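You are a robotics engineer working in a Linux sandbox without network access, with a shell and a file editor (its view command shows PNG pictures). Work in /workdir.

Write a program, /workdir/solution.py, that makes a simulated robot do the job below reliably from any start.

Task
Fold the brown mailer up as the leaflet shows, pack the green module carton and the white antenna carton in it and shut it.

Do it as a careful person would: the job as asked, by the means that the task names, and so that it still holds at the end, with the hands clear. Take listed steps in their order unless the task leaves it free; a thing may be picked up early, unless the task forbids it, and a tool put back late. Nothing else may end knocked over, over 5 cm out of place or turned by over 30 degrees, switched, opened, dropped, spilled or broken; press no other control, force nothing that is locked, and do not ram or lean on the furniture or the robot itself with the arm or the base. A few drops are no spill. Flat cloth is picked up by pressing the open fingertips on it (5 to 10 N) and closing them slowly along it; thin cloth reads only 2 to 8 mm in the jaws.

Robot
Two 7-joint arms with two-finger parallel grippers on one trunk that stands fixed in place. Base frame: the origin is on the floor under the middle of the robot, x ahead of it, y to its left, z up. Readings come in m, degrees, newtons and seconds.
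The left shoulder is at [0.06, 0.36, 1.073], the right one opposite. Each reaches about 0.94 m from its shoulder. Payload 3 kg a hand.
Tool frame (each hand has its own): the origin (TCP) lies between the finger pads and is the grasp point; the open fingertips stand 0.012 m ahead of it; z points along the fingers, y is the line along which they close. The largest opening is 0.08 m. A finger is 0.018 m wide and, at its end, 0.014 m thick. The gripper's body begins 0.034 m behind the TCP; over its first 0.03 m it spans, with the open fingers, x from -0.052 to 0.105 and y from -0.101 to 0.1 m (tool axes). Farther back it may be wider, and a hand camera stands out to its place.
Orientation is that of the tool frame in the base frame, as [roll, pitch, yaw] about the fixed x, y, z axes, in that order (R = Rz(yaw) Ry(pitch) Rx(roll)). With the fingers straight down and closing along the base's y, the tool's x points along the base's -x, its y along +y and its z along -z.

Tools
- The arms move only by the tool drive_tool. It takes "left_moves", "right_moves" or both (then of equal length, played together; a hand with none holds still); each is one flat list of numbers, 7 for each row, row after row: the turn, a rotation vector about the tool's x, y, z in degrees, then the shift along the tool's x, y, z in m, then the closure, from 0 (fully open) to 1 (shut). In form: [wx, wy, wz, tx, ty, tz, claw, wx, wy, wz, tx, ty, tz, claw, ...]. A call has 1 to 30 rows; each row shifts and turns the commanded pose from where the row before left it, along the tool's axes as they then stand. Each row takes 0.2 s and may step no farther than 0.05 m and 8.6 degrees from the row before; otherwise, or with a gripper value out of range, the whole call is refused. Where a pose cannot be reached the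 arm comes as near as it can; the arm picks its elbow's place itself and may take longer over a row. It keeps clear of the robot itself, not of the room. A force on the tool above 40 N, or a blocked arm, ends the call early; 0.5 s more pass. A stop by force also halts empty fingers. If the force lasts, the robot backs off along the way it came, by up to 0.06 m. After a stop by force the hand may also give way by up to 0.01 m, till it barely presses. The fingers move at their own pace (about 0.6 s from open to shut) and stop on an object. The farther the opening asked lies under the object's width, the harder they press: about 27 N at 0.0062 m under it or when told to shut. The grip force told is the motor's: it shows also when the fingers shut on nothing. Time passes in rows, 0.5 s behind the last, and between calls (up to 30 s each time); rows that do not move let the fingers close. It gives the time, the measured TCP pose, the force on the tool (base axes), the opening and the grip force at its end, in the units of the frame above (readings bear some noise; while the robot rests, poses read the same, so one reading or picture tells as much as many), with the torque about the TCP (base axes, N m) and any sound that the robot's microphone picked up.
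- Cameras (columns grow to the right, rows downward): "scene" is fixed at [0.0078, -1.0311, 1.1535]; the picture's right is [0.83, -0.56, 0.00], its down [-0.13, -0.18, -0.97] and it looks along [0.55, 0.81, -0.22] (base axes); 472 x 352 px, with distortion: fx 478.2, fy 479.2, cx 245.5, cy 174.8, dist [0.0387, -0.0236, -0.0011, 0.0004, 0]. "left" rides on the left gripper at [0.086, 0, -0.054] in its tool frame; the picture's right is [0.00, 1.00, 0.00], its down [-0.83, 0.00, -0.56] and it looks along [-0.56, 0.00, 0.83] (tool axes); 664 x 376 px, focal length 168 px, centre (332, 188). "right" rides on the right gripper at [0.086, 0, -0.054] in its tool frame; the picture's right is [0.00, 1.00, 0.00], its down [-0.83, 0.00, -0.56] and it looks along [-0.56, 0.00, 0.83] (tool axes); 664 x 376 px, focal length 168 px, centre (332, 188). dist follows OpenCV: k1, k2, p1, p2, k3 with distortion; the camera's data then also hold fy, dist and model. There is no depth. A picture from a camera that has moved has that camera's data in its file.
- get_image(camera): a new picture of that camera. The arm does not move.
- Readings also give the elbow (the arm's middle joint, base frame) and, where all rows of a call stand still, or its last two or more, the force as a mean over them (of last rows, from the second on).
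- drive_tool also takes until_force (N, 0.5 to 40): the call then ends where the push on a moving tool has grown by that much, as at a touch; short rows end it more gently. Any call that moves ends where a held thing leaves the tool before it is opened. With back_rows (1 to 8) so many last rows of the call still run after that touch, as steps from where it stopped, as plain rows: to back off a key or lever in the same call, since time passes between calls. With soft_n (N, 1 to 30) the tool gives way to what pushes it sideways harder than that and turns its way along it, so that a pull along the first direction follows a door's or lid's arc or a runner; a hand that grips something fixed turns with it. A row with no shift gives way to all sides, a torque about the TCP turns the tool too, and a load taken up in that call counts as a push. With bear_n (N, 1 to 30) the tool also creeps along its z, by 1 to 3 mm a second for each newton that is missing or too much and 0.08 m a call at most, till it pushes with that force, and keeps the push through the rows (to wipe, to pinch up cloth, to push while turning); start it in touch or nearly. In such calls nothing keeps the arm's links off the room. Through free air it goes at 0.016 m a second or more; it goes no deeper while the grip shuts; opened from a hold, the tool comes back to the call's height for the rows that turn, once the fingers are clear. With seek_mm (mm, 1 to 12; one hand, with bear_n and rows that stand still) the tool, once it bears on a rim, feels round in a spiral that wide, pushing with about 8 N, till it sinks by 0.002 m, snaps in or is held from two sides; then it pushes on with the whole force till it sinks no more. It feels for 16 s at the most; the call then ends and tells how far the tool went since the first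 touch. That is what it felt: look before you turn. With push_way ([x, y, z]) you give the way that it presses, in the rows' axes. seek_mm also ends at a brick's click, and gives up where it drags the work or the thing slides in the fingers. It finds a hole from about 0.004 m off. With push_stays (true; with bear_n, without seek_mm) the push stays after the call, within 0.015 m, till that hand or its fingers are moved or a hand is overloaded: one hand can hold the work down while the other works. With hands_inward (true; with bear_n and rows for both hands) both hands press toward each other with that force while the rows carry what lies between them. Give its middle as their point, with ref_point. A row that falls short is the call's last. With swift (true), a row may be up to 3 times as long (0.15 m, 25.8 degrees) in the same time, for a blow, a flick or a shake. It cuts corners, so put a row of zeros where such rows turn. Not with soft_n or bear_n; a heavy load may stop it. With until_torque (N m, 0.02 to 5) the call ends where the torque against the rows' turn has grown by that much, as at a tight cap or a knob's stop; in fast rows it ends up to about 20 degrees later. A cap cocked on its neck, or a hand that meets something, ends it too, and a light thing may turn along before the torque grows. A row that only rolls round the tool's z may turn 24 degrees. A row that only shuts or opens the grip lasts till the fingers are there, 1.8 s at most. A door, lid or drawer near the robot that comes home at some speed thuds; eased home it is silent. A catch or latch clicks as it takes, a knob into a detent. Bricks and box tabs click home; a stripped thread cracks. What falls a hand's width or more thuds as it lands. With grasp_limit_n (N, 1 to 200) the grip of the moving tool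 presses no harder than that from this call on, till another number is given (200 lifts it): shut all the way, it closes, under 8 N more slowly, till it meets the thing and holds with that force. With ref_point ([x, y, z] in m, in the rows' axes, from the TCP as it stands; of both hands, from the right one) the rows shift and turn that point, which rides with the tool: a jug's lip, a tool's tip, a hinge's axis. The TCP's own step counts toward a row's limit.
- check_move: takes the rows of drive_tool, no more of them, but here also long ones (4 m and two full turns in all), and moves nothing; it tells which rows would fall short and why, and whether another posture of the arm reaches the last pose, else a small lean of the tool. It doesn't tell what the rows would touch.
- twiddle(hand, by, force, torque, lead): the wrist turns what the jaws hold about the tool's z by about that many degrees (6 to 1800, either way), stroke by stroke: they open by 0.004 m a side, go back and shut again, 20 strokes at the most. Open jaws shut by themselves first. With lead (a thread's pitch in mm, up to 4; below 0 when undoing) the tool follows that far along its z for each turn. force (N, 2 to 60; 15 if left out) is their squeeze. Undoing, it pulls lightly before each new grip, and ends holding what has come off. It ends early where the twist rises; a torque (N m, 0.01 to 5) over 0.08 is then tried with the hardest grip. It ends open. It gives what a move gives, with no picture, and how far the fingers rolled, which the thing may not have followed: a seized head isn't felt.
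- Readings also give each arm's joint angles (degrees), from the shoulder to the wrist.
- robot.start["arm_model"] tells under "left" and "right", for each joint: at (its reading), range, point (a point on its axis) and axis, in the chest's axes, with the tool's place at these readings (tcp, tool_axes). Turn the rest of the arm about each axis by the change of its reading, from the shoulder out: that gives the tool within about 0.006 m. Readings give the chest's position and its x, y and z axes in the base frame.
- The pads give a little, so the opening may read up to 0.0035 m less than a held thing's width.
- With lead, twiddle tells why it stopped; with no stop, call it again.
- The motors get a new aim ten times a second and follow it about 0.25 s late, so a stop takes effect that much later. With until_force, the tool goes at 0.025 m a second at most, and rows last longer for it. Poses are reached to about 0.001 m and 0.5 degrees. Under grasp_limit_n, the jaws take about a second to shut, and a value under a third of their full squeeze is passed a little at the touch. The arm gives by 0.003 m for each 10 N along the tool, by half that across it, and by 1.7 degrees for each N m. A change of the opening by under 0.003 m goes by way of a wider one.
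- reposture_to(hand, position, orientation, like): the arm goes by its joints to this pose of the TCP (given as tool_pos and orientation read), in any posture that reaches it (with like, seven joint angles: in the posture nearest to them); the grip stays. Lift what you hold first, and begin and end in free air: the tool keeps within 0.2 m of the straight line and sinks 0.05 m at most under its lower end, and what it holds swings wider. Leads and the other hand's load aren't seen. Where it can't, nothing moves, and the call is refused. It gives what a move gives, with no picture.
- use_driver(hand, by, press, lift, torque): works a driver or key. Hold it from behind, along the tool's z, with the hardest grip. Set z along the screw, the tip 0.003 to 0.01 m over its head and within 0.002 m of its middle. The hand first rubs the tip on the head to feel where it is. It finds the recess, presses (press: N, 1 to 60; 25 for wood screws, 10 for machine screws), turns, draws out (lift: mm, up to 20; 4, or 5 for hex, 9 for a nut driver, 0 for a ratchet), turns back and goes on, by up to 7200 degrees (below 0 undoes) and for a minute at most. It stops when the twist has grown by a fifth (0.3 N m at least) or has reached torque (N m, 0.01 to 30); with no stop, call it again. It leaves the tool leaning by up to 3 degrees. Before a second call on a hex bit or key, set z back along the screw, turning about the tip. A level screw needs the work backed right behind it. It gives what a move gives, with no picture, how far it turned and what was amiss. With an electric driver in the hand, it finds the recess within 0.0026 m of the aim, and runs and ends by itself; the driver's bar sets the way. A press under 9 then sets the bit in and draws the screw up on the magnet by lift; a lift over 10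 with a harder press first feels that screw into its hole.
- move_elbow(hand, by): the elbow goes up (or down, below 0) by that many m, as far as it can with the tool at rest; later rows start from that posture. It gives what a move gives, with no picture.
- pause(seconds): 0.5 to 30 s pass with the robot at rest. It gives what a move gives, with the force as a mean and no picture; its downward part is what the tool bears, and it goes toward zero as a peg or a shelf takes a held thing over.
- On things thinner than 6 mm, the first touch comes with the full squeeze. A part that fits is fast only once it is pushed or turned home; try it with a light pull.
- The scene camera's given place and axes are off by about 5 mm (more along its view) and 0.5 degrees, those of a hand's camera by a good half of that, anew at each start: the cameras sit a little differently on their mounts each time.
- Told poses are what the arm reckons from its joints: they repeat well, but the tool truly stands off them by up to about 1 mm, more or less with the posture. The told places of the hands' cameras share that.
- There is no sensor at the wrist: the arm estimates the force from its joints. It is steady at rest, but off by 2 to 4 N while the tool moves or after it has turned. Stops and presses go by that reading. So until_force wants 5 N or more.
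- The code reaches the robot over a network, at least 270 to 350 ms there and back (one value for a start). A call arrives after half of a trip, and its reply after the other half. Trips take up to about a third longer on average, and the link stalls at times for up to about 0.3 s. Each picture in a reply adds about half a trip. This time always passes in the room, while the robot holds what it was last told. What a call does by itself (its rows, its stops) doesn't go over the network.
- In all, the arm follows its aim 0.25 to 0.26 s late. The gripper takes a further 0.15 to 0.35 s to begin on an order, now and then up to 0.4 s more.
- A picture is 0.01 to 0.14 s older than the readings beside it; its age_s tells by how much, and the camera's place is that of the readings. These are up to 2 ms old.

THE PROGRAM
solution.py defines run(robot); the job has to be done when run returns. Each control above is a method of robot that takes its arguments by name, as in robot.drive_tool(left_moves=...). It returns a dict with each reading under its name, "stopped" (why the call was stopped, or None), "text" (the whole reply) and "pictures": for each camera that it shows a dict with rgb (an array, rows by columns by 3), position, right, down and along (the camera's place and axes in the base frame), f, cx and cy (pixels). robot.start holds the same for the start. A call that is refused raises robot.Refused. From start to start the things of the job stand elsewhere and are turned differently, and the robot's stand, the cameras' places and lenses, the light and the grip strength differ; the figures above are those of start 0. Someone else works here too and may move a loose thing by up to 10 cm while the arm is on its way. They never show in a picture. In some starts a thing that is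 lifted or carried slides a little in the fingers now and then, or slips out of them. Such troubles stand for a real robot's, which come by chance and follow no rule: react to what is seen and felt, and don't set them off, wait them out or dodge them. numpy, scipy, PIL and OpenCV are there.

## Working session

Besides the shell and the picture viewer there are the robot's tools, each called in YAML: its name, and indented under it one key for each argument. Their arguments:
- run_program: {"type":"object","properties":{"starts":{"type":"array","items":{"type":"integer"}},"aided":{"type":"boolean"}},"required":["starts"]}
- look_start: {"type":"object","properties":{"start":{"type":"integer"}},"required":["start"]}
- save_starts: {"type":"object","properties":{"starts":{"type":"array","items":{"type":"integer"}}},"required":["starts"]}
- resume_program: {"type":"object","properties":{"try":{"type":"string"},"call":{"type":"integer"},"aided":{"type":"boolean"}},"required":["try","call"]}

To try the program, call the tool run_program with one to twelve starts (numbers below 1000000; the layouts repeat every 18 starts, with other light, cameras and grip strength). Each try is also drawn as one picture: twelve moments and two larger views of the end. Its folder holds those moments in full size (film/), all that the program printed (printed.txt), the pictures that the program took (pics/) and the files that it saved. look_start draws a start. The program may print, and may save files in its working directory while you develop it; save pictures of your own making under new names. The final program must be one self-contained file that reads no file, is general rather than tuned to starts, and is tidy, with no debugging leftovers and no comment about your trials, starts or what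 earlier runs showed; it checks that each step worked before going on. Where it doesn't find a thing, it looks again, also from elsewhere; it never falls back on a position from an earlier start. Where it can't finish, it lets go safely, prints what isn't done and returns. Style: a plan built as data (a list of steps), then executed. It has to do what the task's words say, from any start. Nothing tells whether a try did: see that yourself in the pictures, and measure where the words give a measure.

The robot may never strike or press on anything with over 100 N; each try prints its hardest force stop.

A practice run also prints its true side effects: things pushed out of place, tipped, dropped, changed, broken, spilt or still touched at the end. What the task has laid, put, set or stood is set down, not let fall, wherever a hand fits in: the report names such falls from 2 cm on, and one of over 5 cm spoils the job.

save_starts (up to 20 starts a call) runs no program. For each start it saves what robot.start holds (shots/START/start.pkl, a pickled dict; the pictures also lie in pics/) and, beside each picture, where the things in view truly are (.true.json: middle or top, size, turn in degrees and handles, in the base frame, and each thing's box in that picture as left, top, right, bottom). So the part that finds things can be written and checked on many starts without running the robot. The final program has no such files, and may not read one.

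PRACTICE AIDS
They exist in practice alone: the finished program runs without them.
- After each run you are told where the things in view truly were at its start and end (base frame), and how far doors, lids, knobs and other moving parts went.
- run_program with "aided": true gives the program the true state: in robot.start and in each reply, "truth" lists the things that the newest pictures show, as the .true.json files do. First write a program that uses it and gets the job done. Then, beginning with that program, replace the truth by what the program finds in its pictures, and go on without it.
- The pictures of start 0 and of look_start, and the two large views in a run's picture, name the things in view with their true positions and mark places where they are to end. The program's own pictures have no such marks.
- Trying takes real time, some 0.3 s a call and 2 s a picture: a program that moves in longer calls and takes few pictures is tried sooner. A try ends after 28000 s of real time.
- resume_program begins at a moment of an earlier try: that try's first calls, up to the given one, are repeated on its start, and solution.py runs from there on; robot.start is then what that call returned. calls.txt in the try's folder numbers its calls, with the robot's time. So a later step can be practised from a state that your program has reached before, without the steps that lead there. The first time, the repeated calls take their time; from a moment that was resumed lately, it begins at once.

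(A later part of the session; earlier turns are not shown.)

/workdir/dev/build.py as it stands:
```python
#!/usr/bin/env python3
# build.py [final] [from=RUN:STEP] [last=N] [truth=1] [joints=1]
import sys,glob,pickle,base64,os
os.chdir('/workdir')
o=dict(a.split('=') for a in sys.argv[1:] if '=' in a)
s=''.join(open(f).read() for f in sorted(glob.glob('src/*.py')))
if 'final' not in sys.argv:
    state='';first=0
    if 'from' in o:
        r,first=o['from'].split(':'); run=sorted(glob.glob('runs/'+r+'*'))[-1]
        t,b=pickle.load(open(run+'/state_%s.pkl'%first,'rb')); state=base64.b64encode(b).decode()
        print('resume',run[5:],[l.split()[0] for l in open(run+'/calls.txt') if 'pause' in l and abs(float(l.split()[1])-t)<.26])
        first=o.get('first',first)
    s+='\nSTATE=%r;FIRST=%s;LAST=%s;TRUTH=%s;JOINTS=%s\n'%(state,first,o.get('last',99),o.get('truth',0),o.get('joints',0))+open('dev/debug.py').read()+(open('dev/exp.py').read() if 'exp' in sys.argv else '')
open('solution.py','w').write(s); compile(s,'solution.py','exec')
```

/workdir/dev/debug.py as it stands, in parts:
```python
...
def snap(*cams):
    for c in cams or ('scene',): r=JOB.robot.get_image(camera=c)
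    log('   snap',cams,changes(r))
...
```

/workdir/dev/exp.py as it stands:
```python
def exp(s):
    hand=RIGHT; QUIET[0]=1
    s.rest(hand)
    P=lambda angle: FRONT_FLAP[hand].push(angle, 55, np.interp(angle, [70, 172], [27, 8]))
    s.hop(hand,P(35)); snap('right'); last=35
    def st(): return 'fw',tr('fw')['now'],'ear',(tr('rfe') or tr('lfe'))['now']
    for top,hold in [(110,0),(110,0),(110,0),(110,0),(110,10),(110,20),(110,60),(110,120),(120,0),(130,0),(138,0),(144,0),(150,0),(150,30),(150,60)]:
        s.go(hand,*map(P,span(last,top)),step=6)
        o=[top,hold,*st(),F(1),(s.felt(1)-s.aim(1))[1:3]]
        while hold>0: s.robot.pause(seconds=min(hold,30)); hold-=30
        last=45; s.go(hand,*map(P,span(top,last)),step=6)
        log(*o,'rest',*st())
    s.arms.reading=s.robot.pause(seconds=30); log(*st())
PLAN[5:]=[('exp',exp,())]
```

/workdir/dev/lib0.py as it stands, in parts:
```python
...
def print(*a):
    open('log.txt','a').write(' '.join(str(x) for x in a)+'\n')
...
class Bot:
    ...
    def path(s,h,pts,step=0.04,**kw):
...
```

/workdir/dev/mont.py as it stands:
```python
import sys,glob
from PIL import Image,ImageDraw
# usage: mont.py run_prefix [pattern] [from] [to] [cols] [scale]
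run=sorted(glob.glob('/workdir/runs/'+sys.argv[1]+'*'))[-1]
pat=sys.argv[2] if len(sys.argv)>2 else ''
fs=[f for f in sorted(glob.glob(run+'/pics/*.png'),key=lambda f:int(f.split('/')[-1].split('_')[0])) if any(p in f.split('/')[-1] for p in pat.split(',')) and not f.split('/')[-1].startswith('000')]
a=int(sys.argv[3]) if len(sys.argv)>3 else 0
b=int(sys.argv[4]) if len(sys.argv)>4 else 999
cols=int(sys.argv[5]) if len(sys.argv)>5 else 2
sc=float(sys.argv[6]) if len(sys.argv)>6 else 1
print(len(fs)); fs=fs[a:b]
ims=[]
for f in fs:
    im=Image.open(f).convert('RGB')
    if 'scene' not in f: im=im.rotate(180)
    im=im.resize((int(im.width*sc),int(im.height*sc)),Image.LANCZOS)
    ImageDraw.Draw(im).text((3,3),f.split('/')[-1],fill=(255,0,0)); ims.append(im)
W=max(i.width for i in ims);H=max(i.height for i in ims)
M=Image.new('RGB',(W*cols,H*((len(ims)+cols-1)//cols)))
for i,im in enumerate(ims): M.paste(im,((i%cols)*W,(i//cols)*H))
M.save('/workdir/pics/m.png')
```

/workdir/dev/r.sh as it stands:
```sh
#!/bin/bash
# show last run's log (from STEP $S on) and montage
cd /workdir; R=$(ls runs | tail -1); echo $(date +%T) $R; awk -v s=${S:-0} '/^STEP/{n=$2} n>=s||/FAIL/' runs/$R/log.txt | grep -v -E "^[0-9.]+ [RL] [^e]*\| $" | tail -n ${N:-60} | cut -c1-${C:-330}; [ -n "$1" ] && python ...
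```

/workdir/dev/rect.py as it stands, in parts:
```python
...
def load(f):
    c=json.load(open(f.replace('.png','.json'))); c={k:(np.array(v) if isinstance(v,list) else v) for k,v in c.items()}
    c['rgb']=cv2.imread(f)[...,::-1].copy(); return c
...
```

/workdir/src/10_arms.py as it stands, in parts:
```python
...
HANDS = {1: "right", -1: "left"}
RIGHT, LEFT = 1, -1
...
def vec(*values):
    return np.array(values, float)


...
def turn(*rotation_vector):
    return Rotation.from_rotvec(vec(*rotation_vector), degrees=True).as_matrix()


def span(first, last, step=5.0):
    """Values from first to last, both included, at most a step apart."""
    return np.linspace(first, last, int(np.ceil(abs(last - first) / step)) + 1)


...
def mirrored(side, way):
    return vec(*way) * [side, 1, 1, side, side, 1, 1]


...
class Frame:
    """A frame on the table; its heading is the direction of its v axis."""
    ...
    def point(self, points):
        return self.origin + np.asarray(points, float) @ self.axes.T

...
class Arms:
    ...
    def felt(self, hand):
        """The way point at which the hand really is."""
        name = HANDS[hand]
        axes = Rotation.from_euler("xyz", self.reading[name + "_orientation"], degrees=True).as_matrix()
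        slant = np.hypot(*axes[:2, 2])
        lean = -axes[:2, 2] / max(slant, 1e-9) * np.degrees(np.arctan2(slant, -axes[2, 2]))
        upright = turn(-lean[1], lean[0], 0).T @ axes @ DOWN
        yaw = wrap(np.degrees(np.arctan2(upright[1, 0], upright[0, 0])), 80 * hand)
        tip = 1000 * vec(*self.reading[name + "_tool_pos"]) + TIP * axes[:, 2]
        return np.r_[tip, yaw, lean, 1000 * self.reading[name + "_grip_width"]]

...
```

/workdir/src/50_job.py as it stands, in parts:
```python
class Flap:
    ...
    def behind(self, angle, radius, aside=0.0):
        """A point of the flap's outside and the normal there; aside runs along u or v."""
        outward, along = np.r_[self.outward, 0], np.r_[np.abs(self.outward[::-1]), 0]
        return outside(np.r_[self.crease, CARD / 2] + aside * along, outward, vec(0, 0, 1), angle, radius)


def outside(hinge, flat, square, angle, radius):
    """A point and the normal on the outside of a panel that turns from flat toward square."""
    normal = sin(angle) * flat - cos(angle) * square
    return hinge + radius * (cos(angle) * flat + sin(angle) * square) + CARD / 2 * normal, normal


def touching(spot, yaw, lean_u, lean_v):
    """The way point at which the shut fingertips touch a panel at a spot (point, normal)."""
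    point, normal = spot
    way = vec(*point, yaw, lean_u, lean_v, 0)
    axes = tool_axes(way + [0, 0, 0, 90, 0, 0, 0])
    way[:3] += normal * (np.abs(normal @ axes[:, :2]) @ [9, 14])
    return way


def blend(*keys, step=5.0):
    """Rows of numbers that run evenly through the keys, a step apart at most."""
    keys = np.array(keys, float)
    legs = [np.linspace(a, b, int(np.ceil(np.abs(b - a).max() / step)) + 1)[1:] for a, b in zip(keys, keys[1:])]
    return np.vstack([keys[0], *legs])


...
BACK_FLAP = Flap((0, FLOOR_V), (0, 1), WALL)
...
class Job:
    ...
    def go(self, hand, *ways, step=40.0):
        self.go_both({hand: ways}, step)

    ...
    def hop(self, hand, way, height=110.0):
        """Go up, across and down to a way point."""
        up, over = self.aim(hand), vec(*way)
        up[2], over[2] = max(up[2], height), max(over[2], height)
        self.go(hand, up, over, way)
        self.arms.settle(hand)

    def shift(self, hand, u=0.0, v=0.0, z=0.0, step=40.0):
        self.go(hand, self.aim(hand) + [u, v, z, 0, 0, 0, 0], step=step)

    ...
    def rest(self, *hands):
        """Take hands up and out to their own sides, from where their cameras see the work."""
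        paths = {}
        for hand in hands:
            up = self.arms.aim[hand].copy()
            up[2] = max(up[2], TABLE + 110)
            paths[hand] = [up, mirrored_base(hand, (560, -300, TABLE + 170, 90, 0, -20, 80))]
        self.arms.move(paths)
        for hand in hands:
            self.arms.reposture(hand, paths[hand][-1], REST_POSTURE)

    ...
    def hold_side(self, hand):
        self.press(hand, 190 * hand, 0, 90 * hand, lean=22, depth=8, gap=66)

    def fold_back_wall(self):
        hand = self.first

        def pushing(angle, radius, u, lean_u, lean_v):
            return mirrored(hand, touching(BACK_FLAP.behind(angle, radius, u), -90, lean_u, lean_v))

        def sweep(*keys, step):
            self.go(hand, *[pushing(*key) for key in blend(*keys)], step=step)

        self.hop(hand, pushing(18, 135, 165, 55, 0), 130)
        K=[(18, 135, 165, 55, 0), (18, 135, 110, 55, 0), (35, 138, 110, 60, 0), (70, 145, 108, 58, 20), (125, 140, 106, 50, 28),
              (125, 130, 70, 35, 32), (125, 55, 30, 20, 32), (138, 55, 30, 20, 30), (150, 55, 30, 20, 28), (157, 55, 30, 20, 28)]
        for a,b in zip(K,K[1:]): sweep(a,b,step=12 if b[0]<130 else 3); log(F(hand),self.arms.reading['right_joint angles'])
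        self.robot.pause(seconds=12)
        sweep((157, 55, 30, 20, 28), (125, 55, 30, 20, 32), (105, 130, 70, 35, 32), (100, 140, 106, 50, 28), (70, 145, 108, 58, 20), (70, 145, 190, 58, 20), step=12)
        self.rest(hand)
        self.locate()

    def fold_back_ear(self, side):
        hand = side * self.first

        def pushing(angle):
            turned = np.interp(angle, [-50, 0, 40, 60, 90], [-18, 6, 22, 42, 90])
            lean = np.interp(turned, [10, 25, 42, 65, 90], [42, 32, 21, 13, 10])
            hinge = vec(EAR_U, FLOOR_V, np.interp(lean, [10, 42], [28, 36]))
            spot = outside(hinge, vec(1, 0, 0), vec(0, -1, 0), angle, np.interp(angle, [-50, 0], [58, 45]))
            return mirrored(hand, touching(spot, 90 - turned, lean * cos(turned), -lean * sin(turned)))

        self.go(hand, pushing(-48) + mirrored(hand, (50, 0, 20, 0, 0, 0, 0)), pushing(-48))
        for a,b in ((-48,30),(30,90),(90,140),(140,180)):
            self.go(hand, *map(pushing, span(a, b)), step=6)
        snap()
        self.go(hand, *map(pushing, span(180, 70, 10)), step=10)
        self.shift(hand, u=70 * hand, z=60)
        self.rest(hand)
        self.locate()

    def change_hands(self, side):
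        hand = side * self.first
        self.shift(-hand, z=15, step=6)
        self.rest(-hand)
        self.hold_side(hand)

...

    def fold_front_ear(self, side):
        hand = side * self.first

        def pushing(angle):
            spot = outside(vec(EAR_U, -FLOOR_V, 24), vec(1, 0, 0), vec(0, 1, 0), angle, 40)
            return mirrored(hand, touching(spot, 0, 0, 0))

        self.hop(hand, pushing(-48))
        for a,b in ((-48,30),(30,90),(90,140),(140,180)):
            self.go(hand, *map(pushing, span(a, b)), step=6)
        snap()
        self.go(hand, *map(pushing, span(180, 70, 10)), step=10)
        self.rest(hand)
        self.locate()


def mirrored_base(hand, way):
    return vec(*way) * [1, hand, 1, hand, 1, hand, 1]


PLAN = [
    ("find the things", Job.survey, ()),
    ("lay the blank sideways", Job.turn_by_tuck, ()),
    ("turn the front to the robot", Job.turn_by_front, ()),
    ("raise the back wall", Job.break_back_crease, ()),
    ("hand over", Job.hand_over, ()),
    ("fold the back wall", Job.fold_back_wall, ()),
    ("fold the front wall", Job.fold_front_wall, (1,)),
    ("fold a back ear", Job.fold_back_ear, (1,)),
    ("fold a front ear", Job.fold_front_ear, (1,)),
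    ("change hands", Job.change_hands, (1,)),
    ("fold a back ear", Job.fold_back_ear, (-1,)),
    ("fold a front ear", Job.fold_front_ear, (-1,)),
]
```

```bash
cd /workdir && cat > dev/kin.py <<'EOF'
# offline arm model: FK/IK, fake robot, clearance to panels
import pickle,glob,numpy as np
from scipy.spatial.transform import Rotation as Rot
np.set_printoptions(precision=1,suppress=True,linewidth=200)
M=pickle.load(open('/workdir/shots/0/start.pkl','rb'))['arm_model']
def fk(n,q):
    m=M[n]; R=np.eye(3); t=np.array([0,0,1.073]); P=[];A=[]
    for p,a,d in zip(np.array(m['point']),np.array(m['axis']),np.radians(np.array(q)-m['at'])):
        P.append(R@p+t);A.append(R@a); r=Rot.from_rotvec(a*d).as_matrix(); t=t+R@(p-r@p); R=R@r
    return R@m['tcp']+t,R@np.array(m['tool_axes']).T,np.array(P),np.array(A)
def ik(n,q,p,R,it=12):
    q=np.array(q,float); lo,hi=np.array(M[n]['range']).T
    for i in range(it):
        x,X,P,A=fk(n,q); e=np.r_[p-x,Rot.from_matrix(R@X.T).as_rotvec()*.3]
        J=np.vstack([np.cross(A,x-P).T,A.T*.3]); Ji=J.T@np.linalg.inv(J@J.T+1e-4*np.eye(6))
        z=np.zeros(7); z[2]=-np.radians(q[2])*.3
        d=Ji@e+(np.eye(7)-Ji@J)@z*(i<it-3)
        q=np.clip(q+np.clip(np.degrees(d),-8,8),lo,hi)
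    return q,np.linalg.norm(e)*1000
class Fake:
    Refused=RuntimeError
    def __init__(s,q=None):
        s.q=q or {n:np.array([3,8,0,136,31,41,-112.]) for n in M}; s.cmd={n:fk(n,s.q[n])[:2] for n in M}; s.g={n:.08 for n in M}; s.t=0; s.hook=None; s.say=True
    def read(s):
        r={'stopped':None,'text':'','t':s.t}
        for n in M:
            p,R=s.cmd[n]; r.update({n+'_tool_pos':p,n+'_orientation':Rot.from_matrix(R).as_euler('xyz',degrees=True),n+'_grip_width':max(s.g[n],.002),n+'_joint angles':s.q[n],n+'_force':[0,0,0]})
        return r
    def pause(s,seconds): s.t+=seconds+.4; return s.read()
    def reposture_to(s,hand,position,orientation,like):
        s.cmd[hand]=np.array(position),Rot.from_euler('xyz',orientation,degrees=True).as_matrix(); s.q[hand]=ik(hand,like,*s.cmd[hand],60)[0]
        if s.say: print('  reposture',hand)
        return s.read()
    def drive_tool(s,**k):
        rows={n:np.reshape(k[n+'_moves'],(-1,7)) for n in M if n+'_moves' in k}; Q={n:[] for n in rows}; E=0; out=[]
        for i in range(len(next(iter(rows.values())))):
            for n,r in rows.items():
                p,R=s.cmd[n]; s.cmd[n]=p+R@r[i,3:6],R@Rot.from_rotvec(r[i,:3],degrees=True).as_matrix(); s.g[n]=.08*(1-r[i,6])
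                s.q[n],e=ik(n,s.q[n],*s.cmd[n]); Q[n].append(s.q[n]); E=max(E,e)
            s.t+=.2
            if s.hook: out.append(s.hook(s))
        s.t+=.9
        for n in rows:
            q=np.array(Q[n]); lo,hi=np.array(M[n]['range']).T; m=np.minimum(q-lo,hi-q).min(0)
            s.margin=min(getattr(s,'margin',99),m.min())
            if s.say: print('%5.1f'%s.t,n[0],np.round(s.q[n]).astype(int),'margin J%d %d'%(m.argmin()+1,m.min()),'ERR %.0f'%E if E>1 else '',min(out) if out else '')
        return s.read()
def parts(n,q,gap):
    """solid parts: boxes (name,centre,R,half) and capsules (name,a,b,r), mm"""
    x,X,P,A=fk(n,q); tip=x*1000+12*X[:,2]; P=P*1000; B=lambda nm,c,h:(nm,tip+X@c,X,np.array(h,float)); T=lambda *c:tip+X@c
    boxes=[B('finger',(0,k*(gap/2+7),-9),(9,7,9)) for k in(1,-1)]+[B('finger2',(0,k*(gap/2+13),-33),(10,10,14)) for k in(1,-1)]+[B('body',(0,0,-58),(21,100,12)),B('body2',(0,0,-90),(31,102,22))]
    caps=[('cam',T(90,0,-72),T(50,0,-100),13),('j7',T(0,0,-125),T(0,0,-220),48),('j6',P[5]-A[5]*20,P[5]+A[5]*20,58),('fore',P[3],P[4],55)]
    return boxes,caps
def clearance(pts,n,q,gap,skip=()):
    b,c=parts(n,q,gap); o=[]
    for nm,ce,R,h in b:
        d=np.abs((pts-ce)@R)-h; o.append(((np.linalg.norm(np.maximum(d,0),axis=1)+np.minimum(d.max(1),0)).min(),nm))
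    for nm,a,e,r in c:
        t=np.clip((pts-a)@(e-a)/((e-a)@(e-a)),0,1); o.append((np.linalg.norm(pts-a-t[:,None]*(e-a),axis=1).min()-r,nm))
    d,nm=min(x for x in o if x[1] not in skip); return round(d),nm
def lib():
    g={}; exec(''.join(open(f).read() for f in sorted(glob.glob('/workdir/src/*.py'))),g)
    g.update(log=lambda *a:0,snap=lambda *a:0,F=lambda *a:0); g['Job'].locate=lambda s,*a,**k:0
    return g
EOF
cat > /tmp/t1.py <<'EOF'
import sys; sys.path.insert(0,'/workdir/dev')
from kin import *
globals().update(lib())
r=Fake(); j=Job(r); j.box=Frame(474,-2,0); j.rest(LEFT,RIGHT); j.hold_side(-1)
j.fold_back_wall(); print(); j.fold_back_ear(1)
EOF
python3 /tmp/t1.py
```

```text
  2.2 l [   2    6    0  136   31   42 -112] margin J4 38  
  2.2 r [   2    6    0  136   31   42 -112] margin J4 37  
  4.7 l [  22   24    1  141   72   21 -137] margin J4 28  
  7.4 l [  23   27    0  139   76   21 -140] margin J4 33  
 14.3 r [  5  41   0 105  72  59  41] margin J4 38  
 15.4 r [  5  45   0 103  74  58  38] margin J2 53  
 18.7 r [ 11  46   0 101  78  55  40] margin J2 52  
 20.6 r [ 10  42   0 105  80  60  38] margin J2 52  
 24.1 r [  9  34   0 108  64  74  58] margin J2 57  
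 29.6 r [ 13  21   0 130  60  69  60] margin J4 44  
 32.3 r [ 21  23   0 123  49  65  77] margin J7 42  
 36.4 r [ 27  37   0 107  36  63  92] margin J7 27  
 38.7 r [ 28  36   0 111  37  58  91] margin J7 26  
 41.0 r [ 29  35   0 114  39  54  89] margin J7 28  
 42.7 r [ 29  36   0 114  39  54  89] margin J7 29  
 62.0 r [ 12  25   0 118  55  73  67] margin J7 27  
 68.9 r [  0  33   0 109  58  78  55] margin J7 54  
 75.6 r [   2    6    0  136   31   42 -112] margin J4 38  

 78.1 r [  14   37    1  113   59   51 -140] margin J4 40  
 82.4 r [  22   26    0  133   99   27 -144] margin J4 40  
 87.9 r [ 51  26 -16 141  13   5  24] margin J4 32  
 91.0 r [ 33  27  -1 136 -28  10  58] margin J4 32  
 93.7 r [ 31  30   1 129 -24  14  55] margin J4 38  
 98.2 r [ 18  26   1 141 -47  -4  34] margin J6 28  
 99.7 r [ -8  13  23 152 -19   1   0] margin J4 21  
102.8 r [   2    6    0  136   31   42 -112] margin J4 20  
```

View /workdir/pics/rect.png

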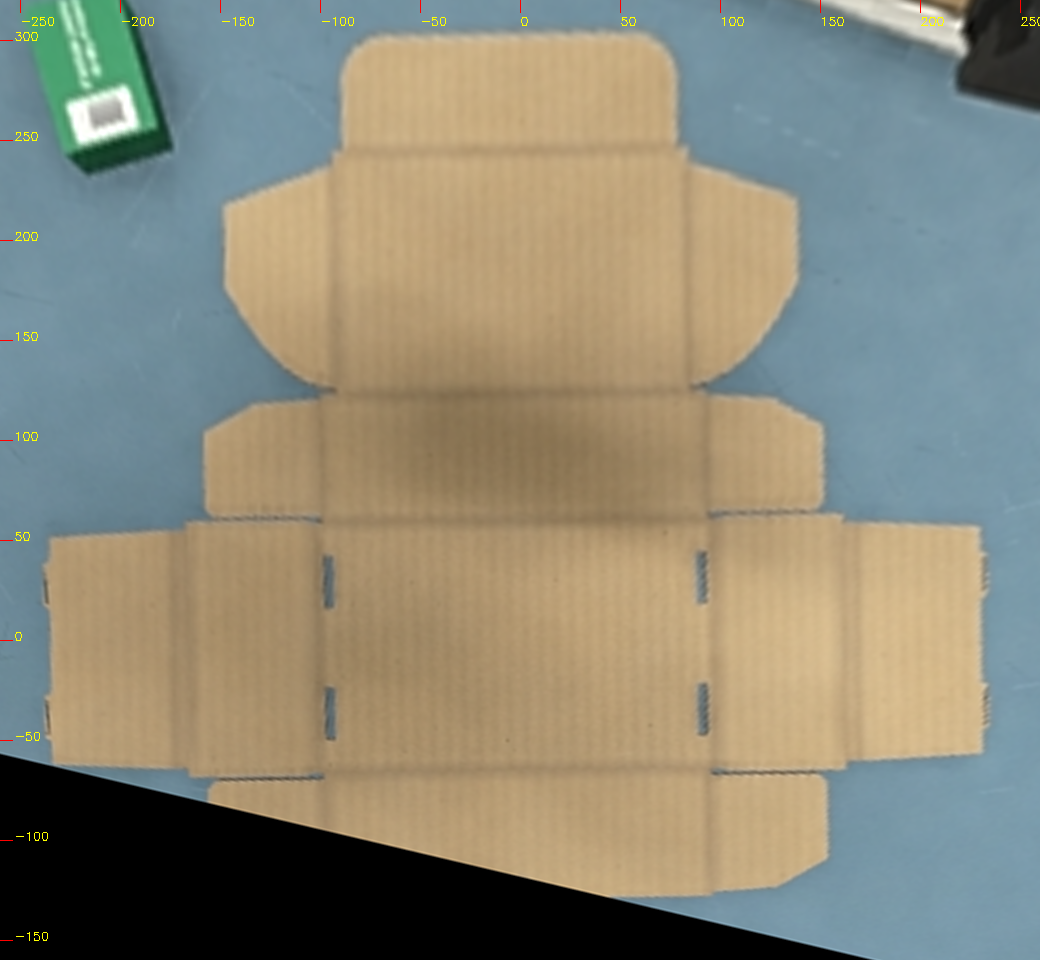

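```bash
cd /workdir && cat dev/rect.py; ls shots/0 shots/0/pics; python3 -c "
import json,glob
for f in glob.glob('shots/0/pics/*left*.true.json'):
    T=json.load(open(f)); T=T['things'] if isinstance(T,dict) else T
    for t in T:
        if 'test' not in t['name']: print({k:v for k,v in t.items() if k not in ('box','handles')})
" | cut -c1-420
```

```text
import numpy as np, cv2, json
def load(f):
    c=json.load(open(f.replace('.png','.json'))); c={k:(np.array(v) if isinstance(v,list) else v) for k,v in c.items()}
    c['rgb']=cv2.imread(f)[...,::-1].copy(); return c
def proj(c,P):
    d=P-c['position']; x=d@c['right'];y=d@c['down'];z=d@c['along']
    z=np.where(z>1e-3,z,1e-3)
    x=x/z;y=y/z
    if 'dist' in c:
        k1,k2,p1,p2,k3=c['dist']; r=x*x+y*y; q=1+k1*r+k2*r*r+k3*r**3
        x,y=x*q+2*p1*x*y+p2*(r+2*x*x),y*q+p1*(r+2*y*y)+2*p2*x*y
    return np.stack([c['cx']+c['f']*x,c['cy']+c.get('fy',c['f'])*y],-1)
shots/0:
pics
start.pkl

shots/0/pics:
000_left.json
000_left.png
000_left.true.json
000_right.json
000_right.png
000_right.true.json
000_scene.json
000_scene.png
000_scene.true.json
{'name': 'brown mailer', 'centre': [0.443, 0.05, 0.741], 'size': [0.196, 0.123, 0.003], 'yaw': -77.0, 'tilt': 0, 'foot_top_z': [0.74, 0.743]}
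{'name': 'green module carton', 'centre': [0.665, 0.307, 0.749], 'size': [0.072, 0.046, 0.018], 'yaw': -151.0, 'tilt': 0, 'foot_top_z': [0.74, 0.758]}
{'name': 'brown mailer inside', 'top': [0.447, 0.051, 0.743], 'size': [0.152, 0.096], 'yaw': -77.0}
{'name': 'white antenna carton', 'centre': [0.76, -0.343, 0.749], 'size': [0.096, 0.03, 0.018], 'yaw': 175.0, 'tilt': 0, 'foot_top_z': [0.74, 0.758]}
{'name': 'brown mailer left lid wing', 'centre': [0.597, 0.201, 0.741], 'moves': 'turns', 'axis': [0.97, 0.23, 0.0], 'pivot': [0.6, 0.177, 0.741], 'now': 0.0, 'shut_open': [90.0, 0.0]}
{'name': 'brown mailer left back ear', 'centre': [0.503, 0.19, 0.741], 'moves': 'turns', 'axis': [0.97, 0.23, 0.0], 'pivot': [0.512, 0.164, 0.741], 'now': 0.0, 'shut_open': [90.0, 0.0]}
{'name': 'brown mailer lid', 'centre': [0.622, 0.093, 0.741], 'moves': 'turns', 'axis': [0.23, -0.97, 0.0], 'pivot': [0.564, 0.079, 0.741], 'now': -0.0, 'shut_open': [90.0, 0.0]}
{'name': 'brown mailer back wall', 'centre': [0.533, 0.072, 0.741], 'moves': 'turns', 'axis': [0.23, -0.97, 0.0], 'pivot': [0.503, 0.064, 0.741], 'now': -0.0, 'shut_open': [90.0, 0.0]}
{'name': 'brown mailer left outer wall', 'centre': [0.413, 0.176, 0.741], 'moves': 'turns', 'axis': [0.97, 0.23, 0.0], 'pivot': [0.42, 0.146, 0.741], 'now': 0.0, 'shut_open': [90.0, 0.0]}
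{'name': 'brown mailer left wall top', 'centre': [0.404, 0.21, 0.741], 'moves': 'turns', 'axis': [0.97, 0.23, 0.0], 'pivot': [0.405, 0.207, 0.741], 'now': 0.0, 'shut_open': [90.0, 0.0]}
{'name': 'brown mailer left inner wall', 'centre': [0.396, 0.244, 0.741], 'moves': 'turns', 'axis': [0.97, 0.23, 0.0], 'pivot': [0.404, 0.214, 0.741], 'now': 0.0, 'shut_open': [90.0, 0.0]}
{'name': 'brown mailer tuck flap', 'centre': [0.708, 0.113, 0.741], 'moves': 'turns', 'axis': [0.23, -0.97, 0.0], 'pivot': [0.68, 0.107, 0.741], 'now': -0.0, 'shut_open': [90.0, 0.0]}
```

```bash
cd /workdir && cat > src/20_shape.py <<'EOF'
# The mailer's creases and edges when it lies flat.
CARD = 3.0
FLOOR_U, FLOOR_V = 98.3, 61.5
WALL, LID, TUCK = 62.5, 119.5, 57.8
EAR_U, EAR = 94.5, 57.0
WING_U, WING = 87.0, 56.0
OUTER, RIDGE, INNER = 63.2, 7.0, 59.0
SIDE = OUTER + RIDGE + INNER
BLANK_MIDDLE, BLANK_RADIUS = 55.0, 257.0


def whole(*half):
    return [*half, *[(-u, v) for u, v in reversed(half)]]


def list_panels():
    """Each panel's parent, a point of its crease, the way out from there, and its outline."""
    lid_v, tuck_v, ridge_u = FLOOR_V + WALL, FLOOR_V + WALL + LID, FLOOR_U + OUTER
    inner_u = ridge_u + RIDGE
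    panels = {
        "floor": (None, (0, 0), (0, 1), whole((FLOOR_U, -FLOOR_V), (FLOOR_U, FLOOR_V))),
        "front": ("floor", (0, -FLOOR_V), (0, -1),
                  whole((5, 10 - lid_v), (11, -lid_v), (EAR_U, -lid_v), (EAR_U, -FLOOR_V))),
        "back": ("floor", (0, FLOOR_V), (0, 1), whole((EAR_U, FLOOR_V), (EAR_U, lid_v))),
        "lid": ("back", (0, lid_v), (0, 1), whole((WING_U + 1, lid_v), (WING_U + 1, tuck_v))),
        "tuck": ("lid", (0, tuck_v), (0, 1), whole((83, tuck_v), (83, 282), (77.5, 296), (64, tuck_v + TUCK))),
    }
    ear = [(EAR_U, 64), (152, 64), (152, 107), (130, 120), (EAR_U, 122)]
    wing = [(WING_U, 126), (103, 131), (118, 141), (132, 157), (143, 177), (143, 219), (WING_U, 237)]
    for side in HANDS:
        for name, parent, crease, outline in (
                ("front ear", "front", EAR_U, [(u, -v) for u, v in reversed(ear)]),
                ("back ear", "back", EAR_U, ear),
                ("wing", "lid", WING_U, wing),
                ("outer", "floor", FLOOR_U, [(FLOOR_U, -62), (ridge_u, -63), (ridge_u, 63), (FLOOR_U, 62)]),
                ("ridge", ("outer", side), ridge_u, [(ridge_u, -59), (inner_u, -59), (inner_u, 59), (ridge_u, 59)]),
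                ("inner", ("ridge", side), inner_u,
                 [(inner_u, -59), (inner_u + INNER, -56), (inner_u + INNER, 56), (inner_u, 59)])):
            panels[name, side] = (parent, (side * crease, 0), (side, 0), [(side * u, v) for u, v in outline[::side]])
    return panels


PANELS = list_panels()


def placements(angles):
    """For each panel, the turn and shift that take it from the flat blank to the folded one."""
    placed = {None: (np.eye(3), vec(0, 0, CARD / 2))}
    for name, (parent, crease, outward, _) in PANELS.items():
        axes, origin = placed[parent]
        bend = turn(*angles.get(name, 0) * vec(outward[1], -outward[0], 0))
        crease = vec(*crease, 0)
        placed[name] = axes @ bend, origin + axes @ (crease - bend @ crease)
    return placed


EOF
cat >> dev/kin.py <<'EOF'
def cloud(g,box,angles,skip=()):
    import cv2
    out={}; pl=g['placements'](angles)
    for n,(_,_,_,o) in g['PANELS'].items():
        if n in skip: continue
        o=np.array(o,float); e=np.vstack([np.linspace(a,b,int(np.linalg.norm(b-a)/4)+2) for a,b in zip(o,np.roll(o,-1,0))])
        G=[(u,v) for u in np.arange(o[:,0].min(),o[:,0].max(),7) for v in np.arange(o[:,1].min(),o[:,1].max(),7) if cv2.pointPolygonTest(o.astype('f4'),(u,v),False)>0]
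        p=np.vstack([e]+([G] if G else [])); R,t=pl[n]; out[n]=box.point(p@R[:,:2].T+t)
    return out
def watch(r,g,box,angles,hands=('right',),skip=(),parts_skip=()):
    C=cloud(g,box,angles,skip)
    r.hook=lambda s:min((*clearance(p,h,s.q[h],s.g[h]*1000,parts_skip),str(n)) for n,p in C.items() for h in hands)
EOF
python3 -c "
import json,glob,numpy as np,collections
D=collections.defaultdict(list)
for f in glob.glob('shots/*/pics/*.true.json'):
    T=json.load(open(f)); T=T['things'] if isinstance(T,dict) else T
    b=[t for t in T if t['name']=='brown mailer']
    if not b: continue
    c=complex(*b[0]['centre'][:2]); r=np.exp(-1j*np.radians(b[0]['yaw']))
    for t in T:
        if 'pivot' in t and 'mailer' in t['name']:
            a=(complex(*t['pivot'][:2])-c)*r*1000; m=(complex(*t['centre'][:2])-c)*r*1000
            D[t['name'].replace('left ','').replace('right ','')].append([abs(a.real),a.imag,abs(m.real),m.imag,t['pivot'][2]*1000])
for k,v in D.items(): print(k,np.round(np.mean(v,0),1),len(v))
"
```

```text
brown mailer inner wall [1.681e+02 1.000e-01 1.993e+02 1.000e-01 7.410e+02] 78
brown mailer wall top [1.614e+02 1.000e-01 1.649e+02 1.000e-01 7.410e+02] 81
brown mailer outer wall [9.83e+01 1.00e-01 1.30e+02 1.00e-01 7.41e+02] 81
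brown mailer front ear [ 94.9 -93.6 122.4 -91.5 741. ] 54
brown mailer back ear [ 94.9  93.9 122.4  91.8 741. ] 78
brown mailer lid wing [ 87.1 182.9 110.6 185.5 741. ] 57
brown mailer tuck flap [  1.  244.1   0.9 272.3 741. ] 24
brown mailer lid [7.000e-01 1.248e+02 9.000e-01 1.847e+02 7.410e+02] 33
brown mailer back wall [4.00e-01 6.16e+01 6.00e-01 9.33e+01 7.41e+02] 45
brown mailer front wall [ 3.00e-01 -6.12e+01  3.00e-01 -9.25e+01  7.41e+02] 27
```

```bash
cd /workdir && python3 - <<'EOF'
s=open('src/50_job.py').read()
a=s.index("    def fold_back_ear"); b=s.index("    def change_hands")
s=s[:a]+'''    def fold_back_ear(self, side):
        hand = side * self.first

        def pushing(angle, radius, z, *stance):
            spot = outside(vec(EAR_U, FLOOR_V, z), vec(1, 0, 0), vec(0, -1, 0), angle, radius)
            return mirrored(hand, touching(spot, *stance))

        keys = [(-48, 58, 36, 108, 40, 12), (0, 48, 36, 84, 42, -4), (40, 48, 35, 62, 32, -4), (62, 48, 32, 35, 12, 0),
                (80, 48, 30, 0, 0, 0), (110, 46, 30, 0, -4, -3), (140, 45, 30, 0, -4, -10), (185, 45, 30, 0, -4, -10)]
        path = [pushing(*key) for key in blend(*keys)]
        self.go(hand, path[0] + mirrored(hand, (50, 0, 20, 0, 0, 0, 0)), path[0])
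        self.go(hand, *path, step=8)
        self.robot.pause(seconds=3)
        self.go(hand, *[pushing(*key) for key in blend(keys[-1], keys[-2], (60, 55, 30, 0, 0, 0), step=10)])
        self.shift(hand, u=70 * hand, v=-20, z=60)
        self.rest(hand)
        self.locate()

'''+s[b:]
s=s.replace('''        for a,b in ((-48,30),(30,90),(90,140),(140,180)):
            self.go(hand, *map(pushing, span(a, b)), step=6)
        snap()
''','''        self.go(hand, *map(pushing, span(-48, 185, 8)), step=8)
        self.robot.pause(seconds=3)
''')
open('src/50_job.py','w').write(s)
EOF
cat > /tmp/t1.py <<'EOF'
import sys; sys.path.insert(0,'/workdir/dev')
from kin import *
g=lib();globals().update(g)
for x in (474,400):
  r=Fake(); j=Job(r); j.box=Frame(x,-2,0); j.rest(LEFT,RIGHT); j.hold_side(-1)
  A={'front':90,'back':90,('front ear',1):-25}
  watch(r,g,j.box,A,skip=[('back ear',1)])
  j.fold_back_ear(1)
  A[('back ear',1)]=85
  watch(r,g,j.box,A,skip=[('front ear',1)])
  j.fold_front_ear(1)
EOF
python3 /tmp/t1.py
```

```text
  2.2 l [   2    6    0  136   31   42 -112] margin J4 38  
  2.2 r [   2    6    0  136   31   42 -112] margin J4 37  
  4.7 l [  22   24    1  141   72   21 -137] margin J4 28  
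  7.4 l [  23   27    0  139   76   21 -140] margin J4 33  
  9.9 r [  14   37    1  113   59   50 -141] margin J4 40  (20, 'body2', "('wing', 1)")
 16.8 r [ 34  24  -4 138  17  17   4] margin J4 36  (-10, 'j7', "('wing', 1)")
 22.3 r [ 33  31   0 126 -28  19  59] margin J4 36  (-19, 'j7', 'lid')
 29.4 r [ 24  24   3 138  -3  18  29] margin J4 35  (-19, 'j7', 'lid')
 30.9 r [ 20   9   0 148   0  23  20] margin J4 25  (3, 'j7', "('wing', 1)")
 34.8 r [   2    6    0  136   31   42 -112] margin J4 25  (28, 'body2', "('wing', 1)")
 39.3 r [ 39  17   0 154   0   9  39] margin J4 17  (22, 'body', 'front')
 46.2 r [ 40  24   0 140   0  16  40] margin J4 19  (3, 'finger2', 'front')
 47.3 r [ 40  23   0 141   0  16  40] margin J4 32  (-2, 'finger2', 'front')
 54.0 r [ 31  21   0 145   0  13  31] margin J4 28  (1, 'finger2', 'front')
 58.3 r [   2    6    0  136   31   42 -112] margin J4 26  (24, 'finger2', 'front')
  2.2 l [   2    6    0  136   31   42 -112] margin J4 38  
  2.2 r [   2    6    0  136   31   42 -112] margin J4 37  
  4.9 l [  28   19    0  150   89   19 -149] margin J4 17  
  7.6 l [  28   22    0  148   93   19 -153] margin J4 24  
 10.1 r [  17   29    1  127   66   46 -148] margin J4 38  (20, 'body2', "('wing', 1)")
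 17.0 r [ 42  19  -6 149  25  11   3] margin J4 24  (-10, 'j7', "('wing', 1)")
 22.5 r [ 36  25   0 137 -37  16  72] margin J4 24  (-19, 'j7', 'lid')
 29.6 r [ 25  18   5 150  -7  12  36] margin J4 23  (-19, 'j7', 'lid')
 31.1 r [ 24   1   0 161   0  18  24] margin J4 13  (3, 'j7', "('wing', 1)")
 35.0 r [   2    6    0  136   31   42 -112] margin J4 13  (28, 'body2', "('wing', 1)")
 39.5 r [ 46  13   0 164   0   3  47] margin J4 7  (22, 'body', 'front')
 46.4 r [ 46  19   0 150   0  11  46] margin J4 9  (3, 'finger2', 'front')
 47.5 r [ 47  19   0 151   0  10  47] margin J4 23  (-2, 'finger2', 'front')
 54.2 r [ 37  16   0 156   0   7  37] margin J4 17  (1, 'finger2', 'front')
 58.5 r [   2    6    0  136   31   42 -112] margin J4 15  (24, 'finger2', 'front')
```

```bash
cd /workdir; python3 dev/build.py from=043:7 joints=1
```

```text
resume 043_start0 ['86']
```

resume_program:
  try: "043_start0"
  call: 86
  aided: true

```text
start 0: the program ran to its end; ended at 281 s after 19 calls; force stops 1, the hardest at 40 N; side effects: trial box right front ear is still touched; trial box left inner is still touched; picture: runs/045_start0/film.png
truly, at the start (base frame, m): brown mailer middle [0.443, 0.05, 0.741], turned -77.0 degrees; green module carton middle [0.665, 0.307, 0.749], turned -151.0 degrees; brown mailer inside top [0.447, 0.051, 0.743], turned -77.0 degrees; white antenna carton middle [0.76, -0.343, 0.749], turned 175.0 degrees; brown mailer left lid wing middle [0.597, 0.201, 0.741], turned to 0.0 degrees (shut 90.0, open 0.0); brown mailer left back ear middle [0.503, 0.19, 0.741], turned to 0.0 degrees (shut 90.0, open 0.0); green test plug middle [0.609, -0.61, 0.746], turned 90.0 degrees; green test plug middle [0.609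, -0.57, 0.746], turned 90.0 degrees; brown mailer lid middle [0.622, 0.093, 0.741], turned to -0.0 degrees (shut 90.0, open 0.0); brown mailer back wall middle [0.533, 0.072, 0.741], turned to -0.0 degrees (shut 90.0, open 0.0); brown mailer left outer wall middle [0.413, 0.176, 0.741], turned to 0.0 degrees (shut 90.0, open 0.0); yellow test plug middle [0.609, -0.55, 0.746], turned 90.0 degrees; brown mailer left wall top middle [0.404, 0.21, 0.741], turned to 0.0 degrees (shut 90.0, open 0.0); brown mailer left inner wall middle [0.396, 0.244, 0.741], turned to 0.0 degrees (shut 90.0, open 0.0); brown mailer tuck flap middle [0.708, 0.113, 0.741], turned to -0.0 degrees (shut 90.0, open 0.0); yellow test plug middle [0.609, -0.51, 0.746], turned 90.0 degrees
truly, at the end (base frame, m): brown mailer middle [0.49, 0.002, 0.741], turned -85.0 degrees; green module carton middle [0.665, 0.307, 0.749], turned -151.0 degrees; brown mailer inside top [0.494, 0.002, 0.743], turned -85.0 degrees; white antenna carton middle [0.76, -0.343, 0.749], turned 175.0 degrees; brown mailer left inner wall middle [0.474, 0.2, 0.741], turned to 0.3 degrees (shut 90.0, open 0.0); brown mailer right front ear middle [0.448, -0.124, 0.77], turned to 10.0 degrees (shut 90.0, open 0.0); brown mailer left wall top middle [0.477, 0.166, 0.742], turned to -0.3 degrees (shut 90.0, open 0.0); brown mailer left outer wall middle [0.48, 0.131, 0.742], turned to 0.0 degrees (shut 90.0, open 0.0); brown mailer right outer wall middle [0.501, -0.128, 0.741], turned to 0.0 degrees (shut 90.0, open 0.0); brown mailer right wall top middle [0.504, -0.162, 0.742], turned to 1.2 degrees (shut 90.0, open 0.0); brown mailer right inner wall middle [0.506, -0.197, 0.743], turned to 1.2 degrees (shut 90.0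, open 0.0); brown mailer left front ear middle [0.412, 0.115, 0.773], turned to -26.7 degrees (shut 90.0, open 0.0); brown mailer left back ear middle [0.557, 0.128, 0.77], turned to -21.4 degrees (shut 90.0, open 0.0); brown mailer right back ear middle [0.537, -0.085, 0.776], turned to 99.8 degrees (shut 90.0, open 0.0); brown mailer front wall middle [0.434, -0.003, 0.772], turned to 99.5 degrees (shut 90.0, open 0.0); brown mailer right lid wing middle [0.582, -0.102, 0.864], turned to -1.4 degrees (shut 90.0, open 0.0)
truly, parts that move: brown mailer left lid wing turns from 90 (shut) to 0 (open) degrees: 0 at the start, 0 to 0.3 on the way, 0.3 at the end; brown mailer left back ear turns from 90 (shut) to 0 (open) degrees: 0 at the start, -23 to 0 on the way, -21.4 at the end; brown mailer lid turns from 90 (shut) to 0 (open) degrees: -0 at the start, -0.7 to 1.4 on the way, -0.7 at the end; brown mailer back wall turns from 90 (shut) to 0 (open) degrees: -0 at the start, -0 to 90.6 on the way, 72.6 at the end; brown mailer left outer wall turns from 90 (shut) to 0 (open) degrees: 0 at the start, -2.9 to 0 on the way, 0 at the end; brown mailer left wall top turns from 90 (shut) to 0 (open) degrees: 0 at the start, -0.4 to 0.8 on the way, -0.3 at the end; brown mailer left inner wall turns from 90 (shut) to 0 (open) degrees: 0 at the start, 0 to 1.3 on the way, 0.3 at the end; brown mailer tuck flap turns from 90 (shut) to 0 (open) degrees: -0 at the start, -0 to -0 on the way, -0 at the end
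```

```bash
cd /workdir && dev/r.sh "" -3 999 2
```

```text
03:07:47 045_start0
STEP 7 fold a back ear (1,) 239.1
241.6 R 121 116 36 108 40 12 0 [5, 38, 10, 114, 53, 47, -138] | G=(665,307,749,-151,0) W=(760,-343,749,175,0) box=(474,-2,742,0,0) bw=91 lbe=-23 lfe=-27 rbe=-23
248.3 R 123 19 31 10 3 0 0 [51, 26, -18, 137, 34, 20, -8] | bw=80 rbe=82 rfe=-27 rlw=-2
253.9 R 49 54 30 0 -4 -10 0 [70, 36, -31, 127, 26, 18, 20] | bw=69 fw=92 low=-3 rbe=172
261.3 R 138 23 30 0 0 0 0 [55, 27, -24, 137, 30, 21, 5] | bw=72 rbe=100
268.6 reposture 1 [-0.4  0.  -0.2 -0.   0.4 -0. ] [2, 6, 0, 135, 31, 42, -112]
   pose [473.8  -2.1 740. ] -0.1 G=(665,307,749,-151,0) W=(760,-343,749,175,0) box=(474,-2,742,0,0) bw=73 fw=92 lbe=-23 lfe=-27 liw=1 low=-2 lwt=1 rlw=-1
STEP 8 fold a front ear (1,) 271.2
279.7 R 55 -48 24 0 0 0 0 err [78.7 11.5  0.1] [18, 21, 10, 147, -16, 14, 43] | box=(490,2,741,5,0) fw=100 lbe=-21 low=0 rfe=10
FAIL Trouble('stopped in row 17 (left hand): the force on the tool passed its limit at 40 N (the readings are from after the stop); the commanded pose is n [[20, 25, 2, 141, 74, 20, -138], [18, 21, 10, 147, -16, 14, 43]]
   snap ('left', 'right', 'scene') 
```

```bash
cd /workdir && python3 - <<'EOF'
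s=open('src/50_job.py').read()
a=s.index("    def fold_front_ear"); b=s.index("def mirrored_base")
s=s[:a]+'''    def fold_front_ear(self, side):
        hand = side * self.first

        def pushing(angle, radius, z, *stance):
            spot = outside(vec(EAR_U, -FLOOR_V, z), vec(1, 0, 0), vec(0, 1, 0), angle, radius)
            return mirrored(hand, touching(spot, *stance))

        keys = [(-48, 48, 12, 0, 18, -6), (0, 48, 12, 0, 18, -6), (35, 46, 12, 0, 18, 0), (70, 44, 22, 0, 8, 4),
                (100, 42, 24, 0, 0, 4), (150, 42, 24, 0, 0, 4), (185, 42, 24, 0, 0, 4)]
        path = [pushing(*key) for key in blend(*keys, step=8)]
        self.hop(hand, path[0])
        self.go(hand, *path, step=8)
        self.robot.pause(seconds=1)
        self.go(hand, *[pushing(*key) for key in blend(keys[-1], keys[-3], (70, 50, 30, 0, 0, 4), step=10)])
        self.rest(hand)
        self.locate()

    def straighten_back(self, side):
        hand = side * self.first

        def pushing(angle):
            return mirrored(hand, touching(BACK_FLAP.behind(angle, 135, 118), 90, 55, 0))

        self.go(hand, pushing(52) + mirrored(hand, (70, 0, 0, 0, 0, 0, 0)), pushing(52))
        self.go(hand, *map(pushing, span(52, 95)), pushing(80), step=8)
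        self.shift(hand, u=70 * hand)
        self.rest(hand)
        self.locate()


'''+s[b:]
s=s.replace("self.robot.pause(seconds=3)","self.robot.pause(seconds=1)")
s=s.replace('''    ("fold a front ear", Job.fold_front_ear, (-1,)),
''','''    ("fold a front ear", Job.fold_front_ear, (-1,)),
    ("set the back wall upright", Job.straighten_back, (-1,)),
''')
open('src/50_job.py','w').write(s)
EOF
cat > /tmp/t1.py <<'EOF'
import sys; sys.path.insert(0,'/workdir/dev')
from kin import *
g=lib();globals().update(g)
for x in (474,):
  r=Fake(); j=Job(r); j.box=Frame(x,-2,0); j.rest(LEFT,RIGHT)
  A={'front':90,'back':72,('back ear',1):100}
  watch(r,g,j.box,A,skip=[('front ear',1)])
  j.fold_front_ear(1)
  watch(r,g,j.box,A,parts_skip=['finger','finger2'])
  j.straighten_back(1)
EOF
python3 /tmp/t1.py; python3 dev/build.py from=045:8 joints=1
```

```text
  2.2 l [   2    6    0  136   31   42 -112] margin J4 38  
  2.2 r [   2    6    0  136   31   42 -112] margin J4 37  
  6.5 r [ 47  21  -1 146 116  10 -70] margin J4 13  (32, 'body', 'front')
 13.4 r [ 36  25   0 136   6  22  30] margin J4 27  (6, 'finger', "('outer', 1)")
 15.7 r [ 40  24   0 139   7  21  34] margin J4 35  (-1, 'finger', 'front')
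 20.6 r [ 31  21   0 142   6  20  25] margin J4 32  (-1, 'finger', 'front')
 24.7 r [   2    6    0  136   31   42 -112] margin J4 29  (38, 'finger', 'front')
 27.0 r [  10   33    1  113   77   55 -139] margin J4 41  (1, 'body', "('wing', 1)")
 32.7 r [  12   22    0  126   79   55 -140] margin J4 41  (1, 'body', "('wing', 1)")
 34.0 r [   4   21   -1  127   73   59 -142] margin J4 46  (43, 'body', "('wing', 1)")
 36.1 r [   3    6   -1  136   31   42 -112] margin J4 38  (75, 'body', "('wing', 1)")
resume 045_start0 ['100']
```

```bash
cd /workdir && python3 - <<'EOF'
s=open('src/50_job.py').read()
s=s.replace("[(-48, 48, 12, 0, 18, -6), (0, 48, 12, 0, 18, -6), (35, 46, 12, 0, 18, 0), (70, 44, 22, 0, 8, 4),","[(-48, 48, 9, 0, 18, 0), (0, 60, 9, 0, 18, -3), (35, 54, 9, 0, 18, 0), (70, 46, 22, 0, 8, 4),")
s=s.replace("BACK_FLAP.behind(angle, 135, 118), 90, 55, 0))","BACK_FLAP.behind(angle, 135, 120), 90, 55, 12))")
open('src/50_job.py','w').write(s)
EOF
python3 dev/build.py from=045:8 joints=1
```

```text
resume 045_start0 ['100']
```

resume_program:
  try: "045_start0"
  call: 100
  aided: true

```text
start 0: the program ran to its end; ended at 384 s after 49 calls; force stops 0; side effects: trial box right inner is still touched; picture: runs/046_start0/film.png
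truly, at the start (base frame, m): brown mailer middle [0.443, 0.05, 0.741], turned -77.0 degrees; green module carton middle [0.665, 0.307, 0.749], turned -151.0 degrees; brown mailer inside top [0.447, 0.051, 0.743], turned -77.0 degrees; white antenna carton middle [0.76, -0.343, 0.749], turned 175.0 degrees; brown mailer left lid wing middle [0.597, 0.201, 0.741], turned to 0.0 degrees (shut 90.0, open 0.0); brown mailer left back ear middle [0.503, 0.19, 0.741], turned to 0.0 degrees (shut 90.0, open 0.0); green test plug middle [0.609, -0.61, 0.746], turned 90.0 degrees; green test plug middle [0.609, -0.57, 0.746], turned 90.0 degrees; brown mailer lid middle [0.622, 0.093, 0.741], turned to -0.0 degrees (shut 90.0, open 0.0); brown mailer back wall middle [0.533, 0.072, 0.741], turned to -0.0 degrees (shut 90.0, open 0.0); brown mailer left outer wall middle [0.413, 0.176, 0.741], turned to 0.0 degrees (shut 90.0, open 0.0); yellow test plug middle [0.609, -0.55, 0.746], turned 90.0 degrees; brown mailer left wall top middle [0.404, 0.21, 0.741], turned to 0.0 degrees (shut 90.0, open 0.0); brown mailer left inner wall middle [0.396, 0.244, 0.741], turned to 0.0 degrees (shut 90.0, open 0.0); brown mailer tuck flap middle [0.708, 0.113, 0.741], turned to -0.0 degrees (shut 90.0, open 0.0); yellow test plug middle [0.609, -0.51, 0.746], turned 90.0 degrees
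truly, at the end (base frame, m): brown mailer middle [0.474, -0.002, 0.741], turned -90.0 degrees; green module carton middle [0.665, 0.307, 0.749], turned -151.0 degrees; brown mailer inside top [0.478, -0.002, 0.743], turned -90.0 degrees; white antenna carton middle [0.76, -0.343, 0.749], turned 175.0 degrees; brown mailer right inner wall middle [0.474, -0.201, 0.741], turned to 0.5 degrees (shut 90.0, open 0.0); brown mailer right wall top middle [0.474, -0.167, 0.741], turned to -0.5 degrees (shut 90.0, open 0.0); brown mailer right outer wall middle [0.474, -0.132, 0.741], turned to -0.0 degrees (shut 90.0, open 0.0); brown mailer right back ear middle [0.508, -0.092, 0.771], turned to 99.8 degrees (shut 90.0, open 0.0); brown mailer right front ear middle [0.431, -0.094, 0.778], turned to 96.9 degrees (shut 90.0, open 0.0); brown mailer right lid wing middle [0.53, -0.113, 0.865], turned to -1.3 degrees (shut 90.0, open 0.0); brown mailer back wall middle [0.534, -0.002, 0.773], turned to 92.0 degrees (shut 90.0, open 0.0); brown mailer left lid wing middle [0.529, 0.108, 0.865], turned to 1.4 degrees (shut 90.0, open 0.0); brown mailer front wall middle [0.404, -0.002, 0.772], turned to 74.4 degrees (shut 90.0, open 0.0); brown mailer left inner wall middle [0.474, 0.197, 0.742], turned to 0.4 degrees (shut 90.0, open 0.0); brown mailer lid middle [0.53, -0.002, 0.864], turned to 1.5 degrees (shut 90.0, open 0.0); brown mailer left wall top middle [0.474, 0.163, 0.742], turned to 0.2 degrees (shut 90.0, open 0.0)
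truly, parts that move: brown mailer left lid wing turns from 90 (shut) to 0 (open) degrees: 0 at the start, -1.4 to 1.4 on the way, 1.4 at the end; brown mailer left back ear turns from 90 (shut) to 0 (open) degrees: 0 at the start, -23 to 172 on the way, 96.3 at the end; brown mailer lid turns from 90 (shut) to 0 (open) degrees: -0 at the start, -0.7 to 1.5 on the way, 1.5 at the end; brown mailer back wall turns from 90 (shut) to 0 (open) degrees: -0 at the start, -0 to 92 on the way, 92 at the end; brown mailer left outer wall turns from 90 (shut) to 0 (open) degrees: 0 at the start, -2.9 to 0 on the way, 0 at the end; brown mailer left wall top turns from 90 (shut) to 0 (open) degrees: 0 at the start, -0.4 to 0.8 on the way, 0.2 at the end; brown mailer left inner wall turns from 90 (shut) to 0 (open) degrees: 0 at the start, 0 to 1.4 on the way, 0.4 at the end; brown mailer tuck flap turns from 90 (shut) to 0 (open) degrees: -0 at the start, -0 to -0 on the way, -0 at the end
```

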